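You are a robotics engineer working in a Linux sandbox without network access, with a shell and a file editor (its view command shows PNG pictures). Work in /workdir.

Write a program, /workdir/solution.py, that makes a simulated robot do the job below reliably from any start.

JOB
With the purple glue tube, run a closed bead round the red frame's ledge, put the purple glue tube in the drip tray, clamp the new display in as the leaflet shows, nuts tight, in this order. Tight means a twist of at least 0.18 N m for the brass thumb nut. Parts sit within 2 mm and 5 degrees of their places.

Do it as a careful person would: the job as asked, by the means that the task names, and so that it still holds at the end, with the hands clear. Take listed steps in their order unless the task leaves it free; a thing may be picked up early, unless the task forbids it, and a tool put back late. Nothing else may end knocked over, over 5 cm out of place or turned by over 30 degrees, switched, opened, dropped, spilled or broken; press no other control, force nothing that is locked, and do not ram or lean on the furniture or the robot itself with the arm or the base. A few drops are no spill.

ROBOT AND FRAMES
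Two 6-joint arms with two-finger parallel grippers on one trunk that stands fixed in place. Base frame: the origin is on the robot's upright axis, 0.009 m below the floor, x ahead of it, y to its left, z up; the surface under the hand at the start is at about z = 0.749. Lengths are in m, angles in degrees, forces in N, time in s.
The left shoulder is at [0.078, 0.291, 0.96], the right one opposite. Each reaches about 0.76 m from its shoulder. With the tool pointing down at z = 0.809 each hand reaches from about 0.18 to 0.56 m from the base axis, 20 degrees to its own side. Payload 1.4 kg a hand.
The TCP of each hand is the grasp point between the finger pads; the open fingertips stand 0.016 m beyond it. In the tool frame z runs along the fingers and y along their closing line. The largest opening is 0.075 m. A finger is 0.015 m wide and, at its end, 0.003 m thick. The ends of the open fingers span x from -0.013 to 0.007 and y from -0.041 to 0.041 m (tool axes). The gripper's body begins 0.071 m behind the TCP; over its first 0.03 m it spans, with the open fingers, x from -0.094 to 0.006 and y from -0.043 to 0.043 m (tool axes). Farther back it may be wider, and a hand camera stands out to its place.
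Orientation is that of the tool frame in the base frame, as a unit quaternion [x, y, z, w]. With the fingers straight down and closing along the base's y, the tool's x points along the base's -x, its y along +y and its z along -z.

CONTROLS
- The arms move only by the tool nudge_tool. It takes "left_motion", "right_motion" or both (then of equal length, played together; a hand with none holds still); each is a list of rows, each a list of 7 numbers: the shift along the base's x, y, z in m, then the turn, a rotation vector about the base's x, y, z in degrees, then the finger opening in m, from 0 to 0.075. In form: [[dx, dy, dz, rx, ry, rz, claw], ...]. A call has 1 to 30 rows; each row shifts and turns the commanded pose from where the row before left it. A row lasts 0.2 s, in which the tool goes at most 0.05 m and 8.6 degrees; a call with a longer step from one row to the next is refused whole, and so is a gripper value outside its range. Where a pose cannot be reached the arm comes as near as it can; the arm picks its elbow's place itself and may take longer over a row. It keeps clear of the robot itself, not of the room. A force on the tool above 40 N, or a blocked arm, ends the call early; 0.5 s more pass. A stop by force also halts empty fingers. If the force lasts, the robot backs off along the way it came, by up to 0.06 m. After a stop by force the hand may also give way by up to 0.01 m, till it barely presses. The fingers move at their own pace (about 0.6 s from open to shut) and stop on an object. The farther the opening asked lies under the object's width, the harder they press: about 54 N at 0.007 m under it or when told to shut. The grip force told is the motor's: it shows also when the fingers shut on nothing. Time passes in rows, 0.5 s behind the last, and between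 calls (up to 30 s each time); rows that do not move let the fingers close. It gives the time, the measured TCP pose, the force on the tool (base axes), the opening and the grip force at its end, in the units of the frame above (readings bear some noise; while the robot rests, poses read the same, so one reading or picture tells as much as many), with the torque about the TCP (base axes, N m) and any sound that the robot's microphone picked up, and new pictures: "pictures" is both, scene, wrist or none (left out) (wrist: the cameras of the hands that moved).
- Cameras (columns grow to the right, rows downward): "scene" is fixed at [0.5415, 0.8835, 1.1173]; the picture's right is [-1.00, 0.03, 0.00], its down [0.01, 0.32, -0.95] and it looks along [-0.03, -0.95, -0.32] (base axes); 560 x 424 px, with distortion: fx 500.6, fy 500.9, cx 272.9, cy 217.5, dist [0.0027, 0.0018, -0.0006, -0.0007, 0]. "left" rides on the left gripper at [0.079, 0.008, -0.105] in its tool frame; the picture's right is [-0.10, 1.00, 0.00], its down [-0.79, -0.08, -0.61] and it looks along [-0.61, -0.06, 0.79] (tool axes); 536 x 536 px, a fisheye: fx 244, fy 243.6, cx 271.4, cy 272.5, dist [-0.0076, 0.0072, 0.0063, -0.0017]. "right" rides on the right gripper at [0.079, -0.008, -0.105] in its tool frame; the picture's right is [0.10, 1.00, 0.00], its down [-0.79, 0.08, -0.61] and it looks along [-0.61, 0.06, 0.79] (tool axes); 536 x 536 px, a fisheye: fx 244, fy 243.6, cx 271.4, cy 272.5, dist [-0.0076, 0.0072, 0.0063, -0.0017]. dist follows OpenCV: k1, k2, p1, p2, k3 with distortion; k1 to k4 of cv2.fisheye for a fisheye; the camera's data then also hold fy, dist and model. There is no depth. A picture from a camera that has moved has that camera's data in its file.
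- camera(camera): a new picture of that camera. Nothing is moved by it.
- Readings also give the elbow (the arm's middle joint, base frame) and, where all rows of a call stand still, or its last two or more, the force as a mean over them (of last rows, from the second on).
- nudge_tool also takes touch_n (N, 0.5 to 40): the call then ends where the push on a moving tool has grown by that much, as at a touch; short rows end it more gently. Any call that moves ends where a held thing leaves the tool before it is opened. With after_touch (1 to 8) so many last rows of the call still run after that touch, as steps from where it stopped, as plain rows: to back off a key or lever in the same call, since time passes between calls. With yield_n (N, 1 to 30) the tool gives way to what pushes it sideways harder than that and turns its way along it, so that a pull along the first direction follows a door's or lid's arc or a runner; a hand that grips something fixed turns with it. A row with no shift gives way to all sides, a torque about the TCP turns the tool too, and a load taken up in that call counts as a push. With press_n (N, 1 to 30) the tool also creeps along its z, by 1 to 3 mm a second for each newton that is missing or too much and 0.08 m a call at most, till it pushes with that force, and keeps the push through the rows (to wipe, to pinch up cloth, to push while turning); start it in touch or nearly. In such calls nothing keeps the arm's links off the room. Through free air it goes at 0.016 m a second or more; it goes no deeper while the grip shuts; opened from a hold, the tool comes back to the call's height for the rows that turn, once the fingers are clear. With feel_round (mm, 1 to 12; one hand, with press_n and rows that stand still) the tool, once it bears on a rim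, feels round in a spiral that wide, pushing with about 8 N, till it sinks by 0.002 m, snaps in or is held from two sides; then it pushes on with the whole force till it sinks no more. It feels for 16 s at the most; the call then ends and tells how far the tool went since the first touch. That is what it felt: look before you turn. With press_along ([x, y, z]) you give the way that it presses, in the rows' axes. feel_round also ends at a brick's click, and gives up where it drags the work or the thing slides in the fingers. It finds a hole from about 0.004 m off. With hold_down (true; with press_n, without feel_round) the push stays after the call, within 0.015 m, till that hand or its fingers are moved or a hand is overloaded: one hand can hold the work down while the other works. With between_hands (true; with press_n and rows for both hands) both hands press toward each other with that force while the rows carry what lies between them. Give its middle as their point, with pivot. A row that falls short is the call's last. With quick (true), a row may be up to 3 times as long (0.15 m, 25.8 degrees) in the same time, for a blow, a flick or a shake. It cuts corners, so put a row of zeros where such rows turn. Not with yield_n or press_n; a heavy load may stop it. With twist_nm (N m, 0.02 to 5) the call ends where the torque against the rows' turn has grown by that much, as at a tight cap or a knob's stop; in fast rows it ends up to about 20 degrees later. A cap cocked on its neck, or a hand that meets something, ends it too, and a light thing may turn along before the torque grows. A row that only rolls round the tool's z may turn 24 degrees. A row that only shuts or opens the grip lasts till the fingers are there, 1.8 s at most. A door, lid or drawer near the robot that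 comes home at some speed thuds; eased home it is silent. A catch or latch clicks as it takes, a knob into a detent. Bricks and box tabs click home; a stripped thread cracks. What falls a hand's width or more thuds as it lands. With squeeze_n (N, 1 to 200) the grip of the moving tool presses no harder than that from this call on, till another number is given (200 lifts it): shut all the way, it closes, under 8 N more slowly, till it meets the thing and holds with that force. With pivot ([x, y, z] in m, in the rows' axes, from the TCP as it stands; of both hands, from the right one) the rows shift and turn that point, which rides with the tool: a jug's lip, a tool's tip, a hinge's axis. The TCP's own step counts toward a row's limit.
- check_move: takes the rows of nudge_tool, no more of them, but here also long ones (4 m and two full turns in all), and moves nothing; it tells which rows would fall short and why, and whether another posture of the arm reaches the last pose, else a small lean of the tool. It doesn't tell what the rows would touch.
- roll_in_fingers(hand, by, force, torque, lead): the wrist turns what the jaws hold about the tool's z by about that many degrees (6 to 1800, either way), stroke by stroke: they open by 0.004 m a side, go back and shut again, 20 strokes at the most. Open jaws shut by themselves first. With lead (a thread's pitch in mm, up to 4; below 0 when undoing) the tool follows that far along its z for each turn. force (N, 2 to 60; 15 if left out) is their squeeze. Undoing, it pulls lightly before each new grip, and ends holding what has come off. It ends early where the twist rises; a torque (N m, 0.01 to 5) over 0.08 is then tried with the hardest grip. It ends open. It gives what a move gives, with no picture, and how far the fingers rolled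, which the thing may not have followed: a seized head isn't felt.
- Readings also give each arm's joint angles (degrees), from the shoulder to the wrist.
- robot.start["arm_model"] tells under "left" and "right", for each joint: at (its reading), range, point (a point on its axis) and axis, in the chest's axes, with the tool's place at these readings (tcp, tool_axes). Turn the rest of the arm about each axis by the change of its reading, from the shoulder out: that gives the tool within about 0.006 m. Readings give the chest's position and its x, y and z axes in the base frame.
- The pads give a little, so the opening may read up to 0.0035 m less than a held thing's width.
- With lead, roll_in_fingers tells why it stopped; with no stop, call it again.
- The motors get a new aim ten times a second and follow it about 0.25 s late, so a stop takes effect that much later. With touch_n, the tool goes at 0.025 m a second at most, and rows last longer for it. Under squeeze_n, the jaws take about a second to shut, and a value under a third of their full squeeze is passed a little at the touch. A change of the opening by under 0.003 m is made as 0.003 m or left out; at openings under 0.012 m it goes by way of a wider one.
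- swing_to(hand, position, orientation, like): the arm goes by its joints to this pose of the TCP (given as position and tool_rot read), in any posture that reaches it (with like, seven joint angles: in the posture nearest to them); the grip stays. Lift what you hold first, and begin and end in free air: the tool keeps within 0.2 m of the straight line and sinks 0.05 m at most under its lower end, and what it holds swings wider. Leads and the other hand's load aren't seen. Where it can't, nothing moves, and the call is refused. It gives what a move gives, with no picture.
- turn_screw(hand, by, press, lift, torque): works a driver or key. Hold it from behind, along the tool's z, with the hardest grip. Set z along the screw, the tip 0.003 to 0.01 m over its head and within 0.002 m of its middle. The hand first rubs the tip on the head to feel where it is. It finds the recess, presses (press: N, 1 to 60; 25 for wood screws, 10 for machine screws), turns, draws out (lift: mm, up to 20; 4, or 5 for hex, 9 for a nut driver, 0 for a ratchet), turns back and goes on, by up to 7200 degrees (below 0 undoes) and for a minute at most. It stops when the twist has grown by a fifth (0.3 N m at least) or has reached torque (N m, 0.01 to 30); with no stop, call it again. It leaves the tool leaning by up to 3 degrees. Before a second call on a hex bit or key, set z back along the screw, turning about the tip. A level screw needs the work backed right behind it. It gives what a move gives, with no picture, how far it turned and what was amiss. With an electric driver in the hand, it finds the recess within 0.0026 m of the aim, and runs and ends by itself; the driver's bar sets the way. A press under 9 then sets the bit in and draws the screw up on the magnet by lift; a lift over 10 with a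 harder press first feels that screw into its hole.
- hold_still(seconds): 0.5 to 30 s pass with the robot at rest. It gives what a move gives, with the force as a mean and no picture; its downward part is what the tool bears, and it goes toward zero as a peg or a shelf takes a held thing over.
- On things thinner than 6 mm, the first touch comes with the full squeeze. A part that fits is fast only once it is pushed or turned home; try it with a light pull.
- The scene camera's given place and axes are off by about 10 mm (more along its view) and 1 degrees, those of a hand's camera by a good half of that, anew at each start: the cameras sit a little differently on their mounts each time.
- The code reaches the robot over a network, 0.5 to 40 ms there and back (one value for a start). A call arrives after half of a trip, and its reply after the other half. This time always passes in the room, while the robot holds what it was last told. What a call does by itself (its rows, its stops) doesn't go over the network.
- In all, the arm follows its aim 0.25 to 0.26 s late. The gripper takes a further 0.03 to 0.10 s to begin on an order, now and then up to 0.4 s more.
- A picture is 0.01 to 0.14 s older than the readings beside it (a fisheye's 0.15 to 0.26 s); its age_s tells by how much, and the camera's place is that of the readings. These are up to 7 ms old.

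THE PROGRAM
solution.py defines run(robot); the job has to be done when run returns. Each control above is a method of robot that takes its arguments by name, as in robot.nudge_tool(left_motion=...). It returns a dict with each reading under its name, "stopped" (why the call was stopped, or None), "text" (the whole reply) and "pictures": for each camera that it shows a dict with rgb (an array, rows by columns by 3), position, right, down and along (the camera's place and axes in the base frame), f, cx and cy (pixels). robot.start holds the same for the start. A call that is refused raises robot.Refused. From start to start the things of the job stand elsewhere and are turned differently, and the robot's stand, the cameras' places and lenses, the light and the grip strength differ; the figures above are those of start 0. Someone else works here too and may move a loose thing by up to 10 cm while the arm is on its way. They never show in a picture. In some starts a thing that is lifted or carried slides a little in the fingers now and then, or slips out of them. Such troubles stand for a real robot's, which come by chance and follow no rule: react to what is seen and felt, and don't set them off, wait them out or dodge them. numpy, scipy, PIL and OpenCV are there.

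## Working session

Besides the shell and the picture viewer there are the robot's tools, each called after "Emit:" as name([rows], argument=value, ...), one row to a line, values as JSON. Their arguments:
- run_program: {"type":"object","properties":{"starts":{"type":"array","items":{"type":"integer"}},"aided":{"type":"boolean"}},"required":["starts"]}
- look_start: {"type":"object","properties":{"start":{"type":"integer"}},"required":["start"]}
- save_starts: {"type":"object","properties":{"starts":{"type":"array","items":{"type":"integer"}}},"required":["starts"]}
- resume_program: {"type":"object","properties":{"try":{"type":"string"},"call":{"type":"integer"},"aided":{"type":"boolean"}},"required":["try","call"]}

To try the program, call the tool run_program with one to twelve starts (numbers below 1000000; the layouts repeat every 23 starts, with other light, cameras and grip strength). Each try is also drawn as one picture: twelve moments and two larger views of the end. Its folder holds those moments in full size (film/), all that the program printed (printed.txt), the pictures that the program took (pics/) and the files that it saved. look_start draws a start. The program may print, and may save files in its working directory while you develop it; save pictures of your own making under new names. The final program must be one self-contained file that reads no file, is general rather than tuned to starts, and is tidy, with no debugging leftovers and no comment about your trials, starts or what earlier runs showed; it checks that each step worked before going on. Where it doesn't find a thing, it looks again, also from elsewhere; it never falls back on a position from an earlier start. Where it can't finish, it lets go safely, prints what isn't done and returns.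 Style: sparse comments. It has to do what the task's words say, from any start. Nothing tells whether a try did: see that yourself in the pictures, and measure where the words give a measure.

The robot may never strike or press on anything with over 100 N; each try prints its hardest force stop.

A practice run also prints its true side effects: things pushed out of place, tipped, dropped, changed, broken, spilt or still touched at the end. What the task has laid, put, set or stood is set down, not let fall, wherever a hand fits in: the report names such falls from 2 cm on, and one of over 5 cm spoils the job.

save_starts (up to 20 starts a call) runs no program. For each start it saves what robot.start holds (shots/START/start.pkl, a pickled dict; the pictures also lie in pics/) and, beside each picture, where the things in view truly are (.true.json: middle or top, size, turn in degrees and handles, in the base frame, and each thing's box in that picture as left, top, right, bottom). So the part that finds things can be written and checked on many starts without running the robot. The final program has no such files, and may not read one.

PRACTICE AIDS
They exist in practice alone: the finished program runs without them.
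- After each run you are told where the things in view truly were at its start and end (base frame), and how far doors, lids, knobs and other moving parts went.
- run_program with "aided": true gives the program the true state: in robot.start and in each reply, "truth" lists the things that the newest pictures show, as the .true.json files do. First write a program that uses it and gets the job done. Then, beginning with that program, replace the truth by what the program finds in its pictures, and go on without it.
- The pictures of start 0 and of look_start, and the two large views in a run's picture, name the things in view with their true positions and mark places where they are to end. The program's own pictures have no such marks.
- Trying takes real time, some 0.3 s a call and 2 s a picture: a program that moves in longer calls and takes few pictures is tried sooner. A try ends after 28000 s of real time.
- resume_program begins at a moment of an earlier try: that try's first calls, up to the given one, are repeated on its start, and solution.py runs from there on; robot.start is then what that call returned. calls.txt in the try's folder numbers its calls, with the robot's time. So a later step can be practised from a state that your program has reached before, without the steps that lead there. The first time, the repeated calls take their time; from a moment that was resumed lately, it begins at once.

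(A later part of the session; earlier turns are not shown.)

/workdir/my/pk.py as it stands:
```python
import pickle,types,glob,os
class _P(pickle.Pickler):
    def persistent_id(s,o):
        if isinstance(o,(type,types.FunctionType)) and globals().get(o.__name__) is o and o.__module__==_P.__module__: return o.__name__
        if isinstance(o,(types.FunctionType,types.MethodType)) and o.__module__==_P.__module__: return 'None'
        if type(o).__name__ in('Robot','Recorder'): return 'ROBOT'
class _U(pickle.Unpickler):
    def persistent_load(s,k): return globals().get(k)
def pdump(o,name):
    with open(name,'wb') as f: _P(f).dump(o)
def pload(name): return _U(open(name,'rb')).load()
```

```bash
cd /workdir && ls && wc -l src/*.py my/*.py && cat my/mk.sh my/d.sh
```

```text
my
old
pics
runs
shots
solution.py
src
start0
   332 src/arm.py
    68 src/cam.py
   147 src/fit.py
    49 src/grip.py
   114 src/hands.py
   272 src/job.py
   111 src/kin.py
   160 src/look.py
    42 src/parts.py
   176 src/plan.py
    28 src/press.py
    97 src/scan.py
   172 src/things.py
    32 src/tube.py
    13 my/bd.py
   194 my/com.py
    50 my/dev.py
    37 my/e1.py
    10 my/e10.py
    19 my/e11.py
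    21 my/e12.py
    10 my/e13.py
    24 my/e14.py
    29 my/e15.py
    26 my/e16.py
    20 my/e17.py
    16 my/e18.py
    20 my/e19.py
    20 my/e2.py
    18 my/e20.py
    20 my/e21.py
    36 my/e3.py
    17 my/e4.py
    17 my/e5.py
    13 my/e6.py
    17 my/e7.py
     7 my/e8.py
    16 my/e9.py
    21 my/ebase.py
     9 my/ed.py
    50 my/fake.py
    14 my/j0.py
    17 my/kin.py
    20 my/lay.py
     8 my/lg.py
    11 my/mont.py
    11 my/pk.py
    11 my/pl.py
    27 my/plot.py
    16 my/pm.py
    62 my/smoke.py
    10 my/stub.py
    24 my/t1.py
    28 my/t10.py
    24 my/t11.py
    30 my/t12.py
    14 my/t13.py
     9 my/t14.py
    20 my/t15.py
    36 my/t16.py
    24 my/t17.py
    19 my/t18.py
     8 my/t19.py
    23 my/t2.py
    10 my/t20.py
    11 my/t21.py
    16 my/t22.py
     9 my/t23.py
     8 my/t24.py
    11 my/t26.py
    17 my/t27.py
    14 my/t28.py
    14 my/t29.py
    17 my/t3.py
    21 my/t30.py
    21 my/t31.py
    11 my/t32.py
     9 my/t33.py
     8 my/t34.py
    26 my/t35.py
    17 my/t36.py
    17 my/t37.py
    11 my/t4.py
    11 my/t40.py
    11 my/t41.py
    27 my/t42.py
    34 my/t43.py
    44 my/t44.py
    15 my/t45.py
    11 my/t46.py
    13 my/t47.py
    11 my/t48.py
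    20 my/t49.py
     9 my/t5.py
     9 my/t50.py
    15 my/t6.py
    10 my/t7.py
    69 my/t8.py
    25 my/t9.py
     7 my/top.py
     8 my/x1.py
    82 my/xbase.py
  3715 total
#!/bin/bash
# usage: mk.sh "FROM='031_start21/s0';SKIP=();LAST=99;VERBOSE=1"
cd /workdir; (cat src/{kin,cam,fit,grip,arm,press,tube,parts,scan,things,plan,look,hands,job}.py my/pk.py my/dev.py; echo "FROM=None;SKIP=();LAST=99;VERBOSE=0"; echo "$1") > solution.py
#!/bin/bash
# d.sh RUN [from-shot] [exclude regex]
awk -v a=${2:-19} '{n=substr($1,2)+0; if(n>=a || $1 !~ /^\[/) print}' /workdir/runs/$1/detail.txt | grep -vE "${3:-zzzz}" | sed -e 's/  */ /g; s/\[ /[/g; s/ \]/]/g; s/ col / /; s/\. / /g; s/ True / /; s/glue //; s/thumb //; s/rubber //; s/press plate/plate/' | cut -c1-170
```

```bash
cd /workdir && cat src/job.py
```

```text
# ------------------------------------------------------------------ the job

BEAD, LEDGE = (loop(rounded(0.0322, 0.0743, LEDGE_Z, 0.0055), LIGHT, spacing=spacing) for spacing in (0.0049, 0.001))


class Job(Handler):
    NOZZLE_GAP = 0.0019

    def __init__(self, robot):
        super().__init__(robot)
        self.pressure = 25
        self.dry = list(range(len(BEAD)))

    def over_ledge(self, station, yaw, height):
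        """The tube's pose at a station of the bead, leaning away from the studs."""
        at = BEAD["at"][station]
        return self.press.pose @ self.frame @ pose(at + Z * height, rot(-Y * at[0] * 3.2) @ rot(Z * yaw))

    def gluing_yaw(self, arm, grasp):
        return min(((max(self.cost(arm, self.over_ledge(k, yaw, 0) @ grasp, 0.02, self.tube) for k in range(0, len(BEAD), 11)), yaw)
                    for yaw in rad(np.arange(0, 360, 20))), key=first)

    def take_tube(self):
        arm = self.pick(self.tube, lambda arm, grasp: self.gluing_yaw(arm, grasp)[0] + 40 * norm(self.tray.centre - arm.chain.foot))
        self.tube.sheathed = False
        return arm

    def run_bead(self):
        tube, arm = self.tube, self.take_tube()
        yaw = self.gluing_yaw(arm, inv(tube.hold))[1]
        self.travel(arm, self.over_ledge(0, yaw, 0.035) @ inv(tube.hold))
        lap = [arm.reach(self.over_ledge(k, yaw, 0) @ inv(tube.hold)) for k in range(0, len(BEAD), 7)]
        self.vantage(self.other(arm), apply(self.press.pose, Z * 0.02), 0.22, [apply(arm.tool, arm.mount[:3, 3])], 45, lap)
        self.measure(arm)
        arm.glide(self.over_ledge(0, yaw, 0.008) @ inv(tube.hold))
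        for _ in range(4):
            while self.dry:
                self.dose(arm, self.dry[0], yaw)
                self.dry.pop(0)
            self.dry = self.gaps(arm, yaw)
            if not self.dry:
                return self.rise(arm, 0.04)
            self.pressure += 3
        raise Setback("the bead of glue does not close")

    def skim(self, arm, station, yaw):
        """Carry the nozzle along above the ledge."""
        here = norm(apply(self.press.pose @ self.frame, BEAD["at"]) - self.tube.pose[:3, 3], axis=1).argmin()
        way = np.linspace(here, here + wrap(station - here, len(BEAD)), 12).round().astype(int) % len(BEAD)
        for stations in (way[:1], dict.fromkeys(way)):
            arm.trace([arm.reach(self.over_ledge(k, yaw, 0.01) @ inv(self.tube.hold)) for k in stations], speed=0.3)

    def dose(self, arm, station, yaw):
        goal = functools.partial(self.over_ledge, station, yaw, self.NOZZLE_GAP)
        if norm(gap(self.tube.pose, goal())[:3] * [1, 1, 3]) > 0.01:
            self.skim(arm, station, yaw)
            self.measure(arm)
        self.align(arm, goal, (*(1.8 - 0.9 * abs(self.press.pose[:2, :3] @ BEAD["out"][station])), 0.8, 2, 2, 4))
        arm.grip(0, 2, squeeze_n=self.pressure)
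        DEV.say("dose", station, arm.reply[arm.side + "_finger_force"], arm.opening)  #DEV
        arm.grip(0, 1, squeeze_n=self.tube.squeeze)

    def gaps(self, arm, yaw):
        """The stations near which the pale ledge still shows instead of black glue."""
        nearness, paleness = np.zeros(len(LEDGE)), np.ones(len(LEDGE))
        for station in range(0, len(BEAD), 11):
            self.skim(arm, station, yaw)
            view = self.unloaded(self.measure(arm)[0]).without(self.press.pose, STUDS[:, None] + PIN)
            points = apply(self.press.pose @ self.frame, LEDGE["at"] - np.multiply.outer([0.5, 2.6, 3.2, 3.8], LEDGE["out"]) * MM)
            uv = view.pixel(points)
            light = view.sample(view.rgb, uv) @ LIGHT
            floor = ndimage.median_filter(light[1:].max(0), 31, mode="wrap")
            near = ndimage.minimum_filter(view.sees(uv).all(0), 17, mode="wrap") * sharpness(view, points[0])
            paleness = np.where(near > nearness, ndimage.uniform_filter(light[0], 3, mode="wrap") / (floor + 1), paleness)
            nearness = np.maximum(near, nearness)
        print("paleness", np.percentile(paleness, [10, 50, 90, 99, 100]) * 100, paleness.argmax(), "near", np.percentile(nearness, [0, 10, 50])); np.save("pale", [paleness, nearness])  #DEV
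        return np.flatnonzero((cdist(BEAD["at"], LEDGE["at"][paleness > 0.62]) < 0.003).any(1)).tolist()

    def lying_in_tray(self, arm):
        tube, options = self.tube, []
        body = np.concatenate(TUBE_SOLIDS)
        for heading, pitch, roll in itertools.product((-98, -90, -82, 82, 90, 98), (6, 14, 22), range(0, 360, 15)):
            axes = rot(Z * rad(heading)) @ rot(X * rad(90 - pitch)) @ rot(Z * rad(roll))
            points = body @ axes.T
            lying = pose(-(points.min(0) + points.max(0)) / 2 * [1, 1, 0] + Z * (0.006 - points[:, 2].min()), axes)
            fall = apply(lying, Z * 0.076)[2] - 0.015
            edgewise = math.asin(axes[2, 0])
            for x in (-0.012, 0, 0.012):
                T = moved(lying, (x, -0.011 * edgewise * np.sign(axes[1, 0]), 0))
                tool = self.tray.pose @ T @ inv(tube.hold)
                if tool[2, 2] < 0 and arm.solve(moved(tool, Z * 0.04)) is not None:
                    cost = self.cost(arm, tool, 0.035, tube) + (fall / 0.012) ** 4 + 60 * abs(x) + (edgewise / 1.1) ** 6 + abs(abs(heading) - 90) / 10
                    options.append((cost, T))
        cost, T = min(options, key=first, default=(np.inf, None))
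        if cost == np.inf:
            raise Setback("the drip tray is out of reach")
        print(f"tray cost {cost:.1f}", T[:3, 3] / MM, deg(arm.solve(self.tray.pose @ T @ inv(tube.hold))).round())  #DEV
        return T

    def lay_tube(self):
        tube, tray = self.tube, self.tray
        if tray.lost:
            self.search(tray)
        arm = self.take_tube()
        lying = self.lying_in_tray(arm)
        self.travel(arm, moved(tray.pose @ lying, Z * 0.04) @ inv(tube.hold))
        self.refit(tray, [self.unloaded(self.look(arm))], (5, 5, 1.5, 0.3, 0.3, 3))
        arm.glide(moved(tray.pose @ lying, Z * 0.005) @ inv(tube.hold), 0.03)
        arm.settle(tray.pose @ lying @ inv(tube.hold), within=(3, 3, 1.5, 2, 2, 2), tries=5)
        self.release(arm, 0.04, 0.045)
        views = self.glances(arm, tray.centre, 0.22, 2)
        tube.lost = not self.spot(tube, views, around(tray.centre, 0.07), [0.004, 0.016])
        if tube.lost or (abs(apply(inv(tray.pose), tube.centre)) > [0.045, 0.03, 0.026]).any():
            raise Setback("the glue tube is not lying in the drip tray")

    def seat_display(self):
        def above():
            tips = apply(inv(self.display.hold), hand_points(0.07))[:, 2].min()
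            return self.press.pose @ self.frame @ pose(Z * (0.0087 - min(tips, 0)))

        arm, _ = self.bring(self.display, self.press.pose @ self.frame @ pose(Z * 0.01))
        self.align(arm, above, (0.3, 0.4, 0.7, 0.6, 0.9, 0.2))
        self.release(arm)
        self.check(self.display, self.press.pose @ self.frame @ pose(Z * 0.0049), (1.2, 1.2, 0.9, 0.9, 1.8, 1))
        self.fitted.append(self.display)

    def lay_pad(self):
        place = between(self.press.pose, self.press.pose @ self.frame, 0.5)
        arm, goal = self.bring(self.pad, moved(place, Z * 0.0095))
        self.align(arm, lambda: goal, (0.5, 0.5, 0.8, 0.8, 1.2, 0.7))
        self.release(arm)
        self.check(self.pad, moved(goal, -Z * 0.002), (1.1, 1.1, 2, 3, 4, 2))
        self.fitted.append(self.pad)

    def fit_plate(self):
        plate = self.plate
        arm, goal = self.bring(plate, moved(self.press.pose, Z * 0.038))
        self.align(arm, lambda: goal, (0.45, 0.45, 1, 0.7, 0.7, 0.3))
        arm.ease(moved(goal, -Z * 0.009) @ inv(plate.hold), plate.hold[:3, 3], (0.5, 0.5, 1, 0.8, 0.8, 0.4), 0.003, False)
        self.measure(arm)
        seat = moved(goal, -Z * 0.0225)
        for T in line(plate.pose, seat, 0.003):
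            arm.trace([arm.reach(T @ inv(plate.hold))], free=False)
        self.measure(arm)
        if apply(inv(self.press.pose) @ plate.pose, STUDS * [1, 1, 0])[:, 2].max() > 0.03:
            self.rise(arm, 0.03)
            raise Setback("the press plate caught on the studs")
        self.release(arm)
        self.check(plate, seat, (2, 2, 2.5, 2, 2, 2))
        self.fitted.append(plate)

    def start_nut(self, k):
        top = self.press.pose @ pose(STUDS[k])
        nut = min((nut for nut in self.nuts if nut.stud is None),
                  key=lambda nut: (all(arm.load is not nut for arm in self.arms), nut.lost or norm(nut.centre - top[:3, 3])))
        arm, goal = self.bring(nut, moved(top, Z * 0.002))
        self.align(arm, lambda: goal, (0.45, 0.45, 0.8, 1.5, 1.5, 5))
        arm.ease(moved(goal, -Z * 0.007) @ inv(nut.hold), nut.hold[:3, 3], (0.5, 0.5, 0.8, 1.5, 1.5, 5), 0.0025, False)
        self.measure(arm)
        off = nut.pose[:3, 3] - top[:3, 3]
        print("nut at", off / MM)  #DEV
        if off[2] > -0.002 or norm(off[:2]) > 0.002:
            self.rise(arm, 0.02)
            raise Setback("the thumb nut missed its stud")
        self.release(arm, 0.025)
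        self.check(nut, moved(goal, -Z * 0.008), (1.5, 1.5, 3.5, 8, 8, 360))
        nut.stud = k
        self.fitted.append(nut)

    def stroke_poses(self, nut):
        """The arm and the longest clockwise sweep of tool poses round a nut."""
        options = []
        for arm, tilt in itertools.product(self.arms, (0, 10, 20, 30, 40)):
            sweep = [pinch(arm.bearing(nut.centre) + turn, rad(tilt), 0.005) for turn in rad(np.arange(112, -113, -7.5))]
            costs = np.array([self.cost(arm, moved(T, nut.pose[:3, 3]), nut.gape, nut) for T in sweep])
            runs, _ = ndimage.label((costs < 4) & [arm.solve(moved(T, nut.pose[:3, 3] + Z * 0.02)) is not None for T in sweep])
            options += [(run.start - run.stop + tilt / 5 + 2 * costs[run].mean(), arm, sweep[run]) for run, in ndimage.find_objects(runs)]
        if not options:
            raise Setback("no hand can turn the thumb nut")
        _, arm, sweep = min(options, key=first)
        print("strokes", arm.side, len(sweep), deg(math.acos(-sweep[0][2, 2])).round())  #DEV
        return arm, sweep

    def gauge(self, arm, nut):
        """How high a nut stands over the plate."""
        stud = apply(self.press.pose, STUDS[nut.stud])
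        nut.pose = pose([*stud[:2], nut.pose[2, 3]])
        fit = nut.match([self.anchor(arm)], nut.pose, (0.1, 0.1, 3, 0.1, 0.1, 0.01))
        DEV.tell(self, "gauge", nut, fit)  #DEV
        if fit.good:
            nut.pose = fit.pose
        return apply(inv(self.plate.pose), nut.pose[:3, 3])[2] - 0.008

    def straddle(self, nut):
        arm, sweep = self.stroke_poses(nut)
        self.park(self.other(arm))
        arm.claw = nut.gape
        self.travel(arm, moved(sweep[0], nut.pose[:3, 3] + Z * 0.02))
        self.gauge(arm, nut)
        arm.glide(moved(sweep[0], nut.pose[:3, 3]), 0.03)
        return arm, sweep

    def stroke(self, arm, nut, sweep, squeeze, step):
        """Turn a nut through one sweep; true if it came tight."""
        path = [arm.reach(moved(T, nut.pose[:3, 3])) for T in sweep]
        arm.settle(arm.place(path[0]), within=(2, 2, 1.5, 3, 3, 5), tries=4)
        arm.grip(0, 4, squeeze_n=squeeze)
        twists = []
        for k in range(1, len(path), step):
            arm.trace(path[k:k + step], free=False, rest=2)
            twists.append(arm.reply[arm.side + "_moment"][2])
            if twists[-1] > 0.4:
                break
        print(f"  stroke {nut.stud}", " ".join(f"{t * 100:.0f}" for t in twists))  #DEV
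        arm.grip(nut.gape, 2)
        return twists[-1] > 0.4

    def run_down(self, k):
        nut = next(nut for nut in self.nuts if nut.stud == k)
        arm, sweep = self.straddle(nut)
        lead = (len(sweep) - 1) * 7.5 / 360 * MM
        for _ in range(8):
            count = min(5, int(self.gauge(arm, nut) / lead))
            for _ in range(count):
                self.stroke(arm, nut, sweep, 15, 30)
                nut.pose = moved(nut.pose, -Z * lead)
                arm.trace([arm.reach(moved(T, nut.pose[:3, 3])) for T in sweep[-2::-1]], rest=1)
            if count < 1:
                return self.rise(arm, 0.03)
        raise Setback("the thumb nut does not run down its stud")

    def tighten(self):
        nuts = sorted(self.nuts, key=lambda nut: nut.stud)
        for _ in range(10):
            tight = []
            for nut in nuts:
                arm, sweep = self.straddle(nut)
                tight.append(self.stroke(arm, nut, sweep, 40, 3))
                self.rise(arm, 0.03)
            if all(tight):
                return
        raise Setback("the thumb nuts do not come tight")

    def steps(self):
        yield "finding the things", self.take_stock
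        yield "the bead of glue", self.run_bead
        yield "the glue tube into the drip tray", self.lay_tube
        yield "the display into the frame", self.seat_display
        yield "the rubber pad onto the display", self.lay_pad
        yield "the press plate over the studs", self.fit_plate
        for k in range(len(STUDS)):
            yield f"thumb nut {k + 1} onto its stud", functools.partial(self.start_nut, k)
            yield f"thumb nut {k + 1} down to the plate", functools.partial(self.run_down, k)
        yield "the thumb nuts tight", self.tighten

    def recover(self):
        for arm in self.arms:
            with contextlib.suppress(Setback):
                if not arm.load and arm.tool[2, 3] < self.table + 0.12:
                    self.release(arm, 0.04)

    def attempt(self, step):
        for _ in range(DEV.tries):
            try:
                step()
                return True
            except Setback as why:
                print(f"Setback: {why}.")
                self.recover()
        return False
```

```bash
cd /workdir && cat src/hands.py src/look.py
```

```text
# ------------------------------------------------------- picking and placing

class Handler(Lookout):
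    """Takes things up and sets them down."""

    def choose(self, thing, use):
        """The best arm and grasp for a thing, given the cost of using it so."""
        options = [(np.inf, None, None)]
        for arm, (effort, grasp) in itertools.product(self.arms, thing.grasps()):
            cost = self.cost(arm, thing.pose @ grasp, thing.gape)
            if cost < np.inf and arm.solve(thing.approach(grasp, 0.035)) is not None:
                options.append((effort + 0.6 * cost + use(arm, grasp), arm, grasp))
        cost, arm, grasp = min(options, key=first)
        if not arm:
            raise Setback(f"no hand can get at the {thing.name}")
        print(f"choose {thing.name} {arm.side} cost {cost:.1f} q", deg(arm.solve(thing.pose @ grasp)).round())  #DEV
        return arm, grasp

    def pick(self, thing, use):
        for arm in self.arms:
            if arm.load is thing:
                return arm
        if thing.lost:
            self.search(thing)
        arm, grasp = self.choose(thing, use)
        arm.claw = OPEN
        self.park(self.other(arm))
        views = self.glances(arm, thing.centre, 0.19, 1, [apply(thing.approach(grasp, 0.035), arm.mount[:3, 3])])
        self.refit(thing, views, (4, 4, 1, 1, 1, thing.spread[5]))
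        self.travel(arm, thing.approach(grasp, 0.035))
        self.refit(thing, [view := self.look(arm)], thing.nearby * np.array([3, 3, 1, 1, 1, 3]))
        self.refit(thing, [*views, view], thing.nearby * np.array(thing.spread))
        arm.claw = thing.gape
        arm.glide(thing.approach(grasp, 0.014))
        arm.settle(thing.approach(grasp, 0.012), within=(1.5, 1.5, 2, 2, 2, 2))
        self.refit(thing, [self.look(arm)], thing.nearby * np.array([2, 2, 0.3, 0.5, 0.5, 1]))
        arm.ease(thing.pose @ grasp, within=(1.2, 1.2, 0.8, 1.2, 1.2, 1.5))
        hold = thing.held(arm.tool)
        arm.clasp(8)
        arm.grip(0, 2, squeeze_n=thing.squeeze)
        print(f"gripped {thing.name} {arm.opening:.4f}", arm.reply[arm.side + "_finger_force"])  #DEV
        if abs(arm.opening - thing.width) > (0.03 if thing is self.tube else 0.004) or arm.opening < 0.008:
            raise Setback(f"the fingers missed the {thing.name}")
        thing.home, thing.hold, arm.load = thing.pose, hold, thing
        arm.friction.forget(0.5)
        self.rise(arm, thing.lift, 0.025)
        return arm

    def turned(self, arm, thing, goal, grasp, known):
        """The cheapest of the ways round that a thing can go into its place, with its cost."""
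        options = []
        for turn in rad(thing.turns):
            T = goal @ pose(axes=rot(Z * turn))
            key = arm, *np.round(T @ grasp, 3).ravel()
            if key not in known:
                known[key] = self.cost(arm, T @ grasp, min(thing.width + 0.012, OPEN), thing)
                if arm.solve(moved(T @ grasp, Z * 0.02)) is None:
                    known[key] = np.inf
            options.append((known[key], T))
        return min(options, key=first)

    def bring(self, thing, goal, lacking=np.inf):
        """Carry a thing to just above goal, watched by the other hand."""
        known = {}
        arm = self.pick(thing, lambda arm, grasp: min(lacking, self.turned(arm, thing, goal, grasp, known)[0]))
        cost, goal = self.turned(arm, thing, goal, inv(thing.hold), {})
        print(f"bring cost {cost:.1f}", cost < np.inf and deg(arm.solve(goal @ inv(thing.hold))).round())  #DEV
        if cost >= lacking:
            return arm, None
        self.travel(arm, moved(goal, Z * 0.016) @ inv(thing.hold))
        self.vantage(self.other(arm), goal[:3, 3], 0.2, [apply(arm.tool, arm.mount[:3, 3])], 35)
        self.measure(arm)
        arm.glide(moved(goal, Z * 0.005) @ inv(thing.hold), 0.02)
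        self.measure(arm)
        return arm, goal

    def align(self, arm, goal, within):
        """Steer the held thing to goal(), till the cameras agree that it is there."""
        thing = arm.load
        for slack in (1.2, 1.2, 1.3, 1.5, 1.8, 2.2):
            arm.settle(goal() @ inv(thing.hold), thing.hold[:3, 3], within, 16)
            self.measure(arm)
            miss = arm.miss(goal() @ inv(thing.hold), thing.hold[:3, 3], within)
            DEV.say("align", miss)  #DEV
            if norm(miss.reshape(2, 3), axis=1).max() < slack:
                return
        raise Setback(f"the {thing.name} does not come to rest over its place")

    def release(self, arm, height=0.035, back=0.0):
        arm.load = None
        arm.grip(min(OPEN, arm.opening + 0.014), 3)
        arm.friction.forget(0.5)
        if back:
            arm.glide(arm.tool @ pose(-Z * back), 0.03, free=False)
        self.rise(arm, height)

    def check(self, thing, goal, within):
        """See that a thing that was let go lies in its place."""
        views = [self.anchor(arm) for arm in self.arms]
        thing.pose = goal
        self.refit(thing, views, (3, 3, 3, 2, 2, thing.spread[5]))
        off = gap(np.eye(4), inv(goal) @ thing.pose)
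        print(f"check {thing.name}", off / metric(np.ones(6)))  #DEV
        if (abs(off) > metric(within)).any():
            raise Setback(f"the {thing.name} does not sit right")

    def set_down(self, arm):
        """Put what a hand holds back where it was taken from."""
        thing = arm.load
        self.travel(arm, moved(thing.home, Z * thing.lift) @ inv(thing.hold))
        arm.glide(thing.home @ inv(thing.hold), 0.02, free=False)
        self.release(arm)


# ------------------------------------------------------------ finding things

class Lookout(Bench):
    """Finds the things and keeps both arms calibrated on the press."""

    SURVEY = [(20, 0.25, 10), (15, 0.47, 25), (-12, 0.5, 30), (-40, 0.48, 25), (-55, 0.3, 5), (-15, 0.25, 5)]

    def __init__(self, robot):
        super().__init__(robot)
        self.frame = np.eye(4)
        self.fitted = []

    def look(self, arm):
        other = self.other(arm)
        joints = balls(other, other.q)[[4, 8, 10], :3]
        cube = box(*[(-0.035, 0.035)] * 3)
        view = arm.look().without(other.tool, gripper_solids(other.opening))
        return view.without(np.eye(4), [np.r_[a + cube, b + cube] for a, b in zip(joints, joints[1:])])

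    def unloaded(self, view):
        for thing in filter(None, (arm.load for arm in self.arms)):
            view = view.without(thing.pose, [solid for solid in thing.solids if solid is not SHEET])
        return view

    def survey(self, arm):
        views = []
        for place in self.SURVEY:
            self.travel(arm, self.berth(arm, *place))
            views.append(self.unloaded(self.look(arm)))
        return views

    def glances(self, arm, target, distance, count, eyes=(), steep=50):
        views = []
        for _ in range(count):
            self.vantage(arm, target, distance, [*eyes, *(view.pose[:3, 3] for view in views)], steep)
            views.append(self.unloaded(self.look(arm)))
        return views

    def take_stock(self):
        for arm in self.arms:
            self.park(arm)
        everything = []
        for arm in self.arms:
            views = self.survey(arm)
            self.calibrate(arm, views)
            views += self.glances(arm, self.press.centre, 0.24, 3)
            self.calibrate(arm, views[-3:])
            self.park(arm)
            for view in views:
                view.pose = arm.place(view.q) @ arm.mount
            everything += views
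        for thing in self.things[1:]:
            self.spot(thing, everything, BENCH, [thing.rest])
        self.posts = relief(everything, self.table)
        for thing in (self.display, self.pad, self.tray, self.stand):
            if not thing.lost:
                self.posts = self.posts[norm(self.posts - thing.centre, axis=1) > 0.15]
        if self.tube.lost:
            self.search(self.tube)
        self.floor = self.table + 0.006

    def calibrate(self, arm, views):
        seen = [(view, fits[0]) for view in views if (fits := self.press.candidates([view], BENCH + Z * (self.table - TABLE_Z), 2))]
        seen = [(view, fit) for view, fit in seen if fit.count > 150]
        if self.press.lost and seen:
            T = max((fit for _, fit in seen), key=lambda fit: fit.count).pose
            self.press.pose, self.press.lost = level(T), False
            self.table = T[2, 3] + TABLE_Z
        arm.sightings += [sighting(view, fit, 0.0005, rad(0.08)) for view, fit in seen]
        if not arm.sightings:
            raise Setback("the press with the red frame is not in sight")
        arm.calibrate(self.press.pose)

    def spot(self, thing, views, region, heights):
        rivals = [other for other in self.things if type(other) is type(thing) and other is not thing and not other.lost]
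        for height in heights:
            for fit in thing.candidates(views, region + Z * (self.table + height)):
                if all(norm(gap(fit.pose, other.pose)[:2]) > 0.015 for other in rivals):
                    thing.pose, thing.lost = thing.upright(fit.pose), False
                    DEV.tell(self, "spot", thing, fit)  #DEV
                    return True
        return False

    def search(self, thing):
        """Look for a thing round its last place, then all over the bench."""
        heights = sorted({thing.rest, 0.0, 0.012, 0.024, 0.036}, key=lambda height: height != thing.rest)
        free = [arm for arm in self.arms if not arm.load]
        if thing.pose is not None:
            target = np.r_[thing.centre[:2], self.table + 0.03]
            arm = min(self.arms, key=lambda arm: norm(target - arm.chain.foot) + 0.2 * (arm not in free))
            with contextlib.suppress(Setback):
                if self.spot(thing, self.glances(arm, target, 0.27, 4), around(target, 0.18), heights):
                    return
        if not self.spot(thing, [view for arm in free for view in self.survey(arm)], BENCH, heights):
            raise Setback(f"the {thing.name} is not in sight")

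    def refit(self, thing, views, spread=None):
        fits = [thing.match(views, moved(thing.pose, shift), spread, prior=thing.pose) for shift in NEARBY]
        fit = max(fits, key=lambda fit: fit.count)
        DEV.tell(self, "refit", thing, fit)  #DEV
        if not fit.good:
            thing.lost = True
            raise Setback(f"the {thing.name} is not where it was")
        thing.pose = thing.upright(fit.pose)

    def marks(self, eye):
        """The edges of the press as it now looks."""
        parts = [BASE_EDGES, shifted(FRAME_EDGES[(FRAME_EDGES["kind"] == RIDGE) | (not self.fitted)], self.frame)]
        for thing in self.fitted[1:]:
            T = inv(self.press.pose) @ thing.pose
            parts.append(shifted(PAD_EDGES if thing is self.pad else thing.edges(apply(inv(T), eye)), T))
        bare = [stud for k, stud in enumerate(STUDS) if all(nut.stud != k for nut in self.nuts)]
        if bare:
            parts.append(stud_edges(eye, 0.026 if self.plate in self.fitted else 0.005, bare))
        return np.concatenate(parts)

    def anchor(self, arm):
        """A picture whose camera pose, and with it the hand's, is set right by the press."""
        view = self.look(arm)
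        clear = self.unloaded(view)
        for shift in NEARBY:
            fit = Fit([clear], self.marks, moved(self.press.pose, shift), (5, 5, 5, 1, 1, 1), (6, 3, 2), self.press.pose)
            if fit.support > 0.55 and fit.count > 50:
                before = arm.tool  #DEV
                if fit.count > 150 and all(abs(q - arm.q).max() > rad(15) for q, _, _ in arm.sightings):
                    arm.sightings.append(sighting(view, fit, 0.0005, rad(0.08)))
                    arm.calibrate(self.press.pose)
                arm.pin(sighting(view, fit), self.press.pose)
                view.pose = arm.tool @ arm.mount
                DEV.say(f"anchor {arm.side} {fit.count} {fit.support:.2f}", gap(before, arm.tool)[:3] / MM); arm.log[-1] += (view.pose,)  #DEV
                return view
        DEV.say(f"NO anchor {arm.side} {fit.count} {fit.support:.2f}")  #DEV
        return view

    def follow_frame(self, views):
        """The frame lies loose between its guides."""
        views = [self.unloaded(view) for view in views]
        fit = Fit(views, FRAME_EDGES, self.press.pose @ self.frame, (0.7, 0.7, 0.01, 0.01, 0.01, 0.4), (4, 2))
        if fit.support > 0.6 and fit.count > 30:
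            self.frame = inv(self.press.pose) @ fit.pose
        DEV.say(f"frame {fit.count} {fit.support:.2f}", gap(np.eye(4), self.frame)[[0, 1, 5]] * [1000, 1000, 57.3])  #DEV

    def measure(self, arm):
        """See with both cameras how the held thing sits in the hand."""
        thing = arm.load
        views = [self.anchor(arm), self.anchor(self.other(arm))]
        fit = thing.match(views, arm.tool @ thing.hold, thing.play, (6, 3, 2))
        if fit.support < 0.8:
            swings = [pose(axes=rot(Y * angle)) for angle in rad([-20, -12, -5, 5, 12, 20])]
            starts = [arm.tool @ slide @ thing.hold for slide in (*swings, *map(pose, NEARBY[1:, [0, 2, 1]]))]
            fit = max([fit, *(thing.match(views, T, thing.play, (10, 5, 3, 2)) for T in starts)], key=lambda each: each.count + 4 * (each is fit))
        DEV.tell(self, "measure", thing, fit, arm.tool @ thing.hold)  #DEV
        if not fit.good:
            raise Setback(f"the {thing.name} cannot be made out in the hand")
        thing.pose, thing.hold = fit.pose, inv(arm.tool) @ fit.pose
        if not self.fitted:
            self.follow_frame(views)
        return views
```

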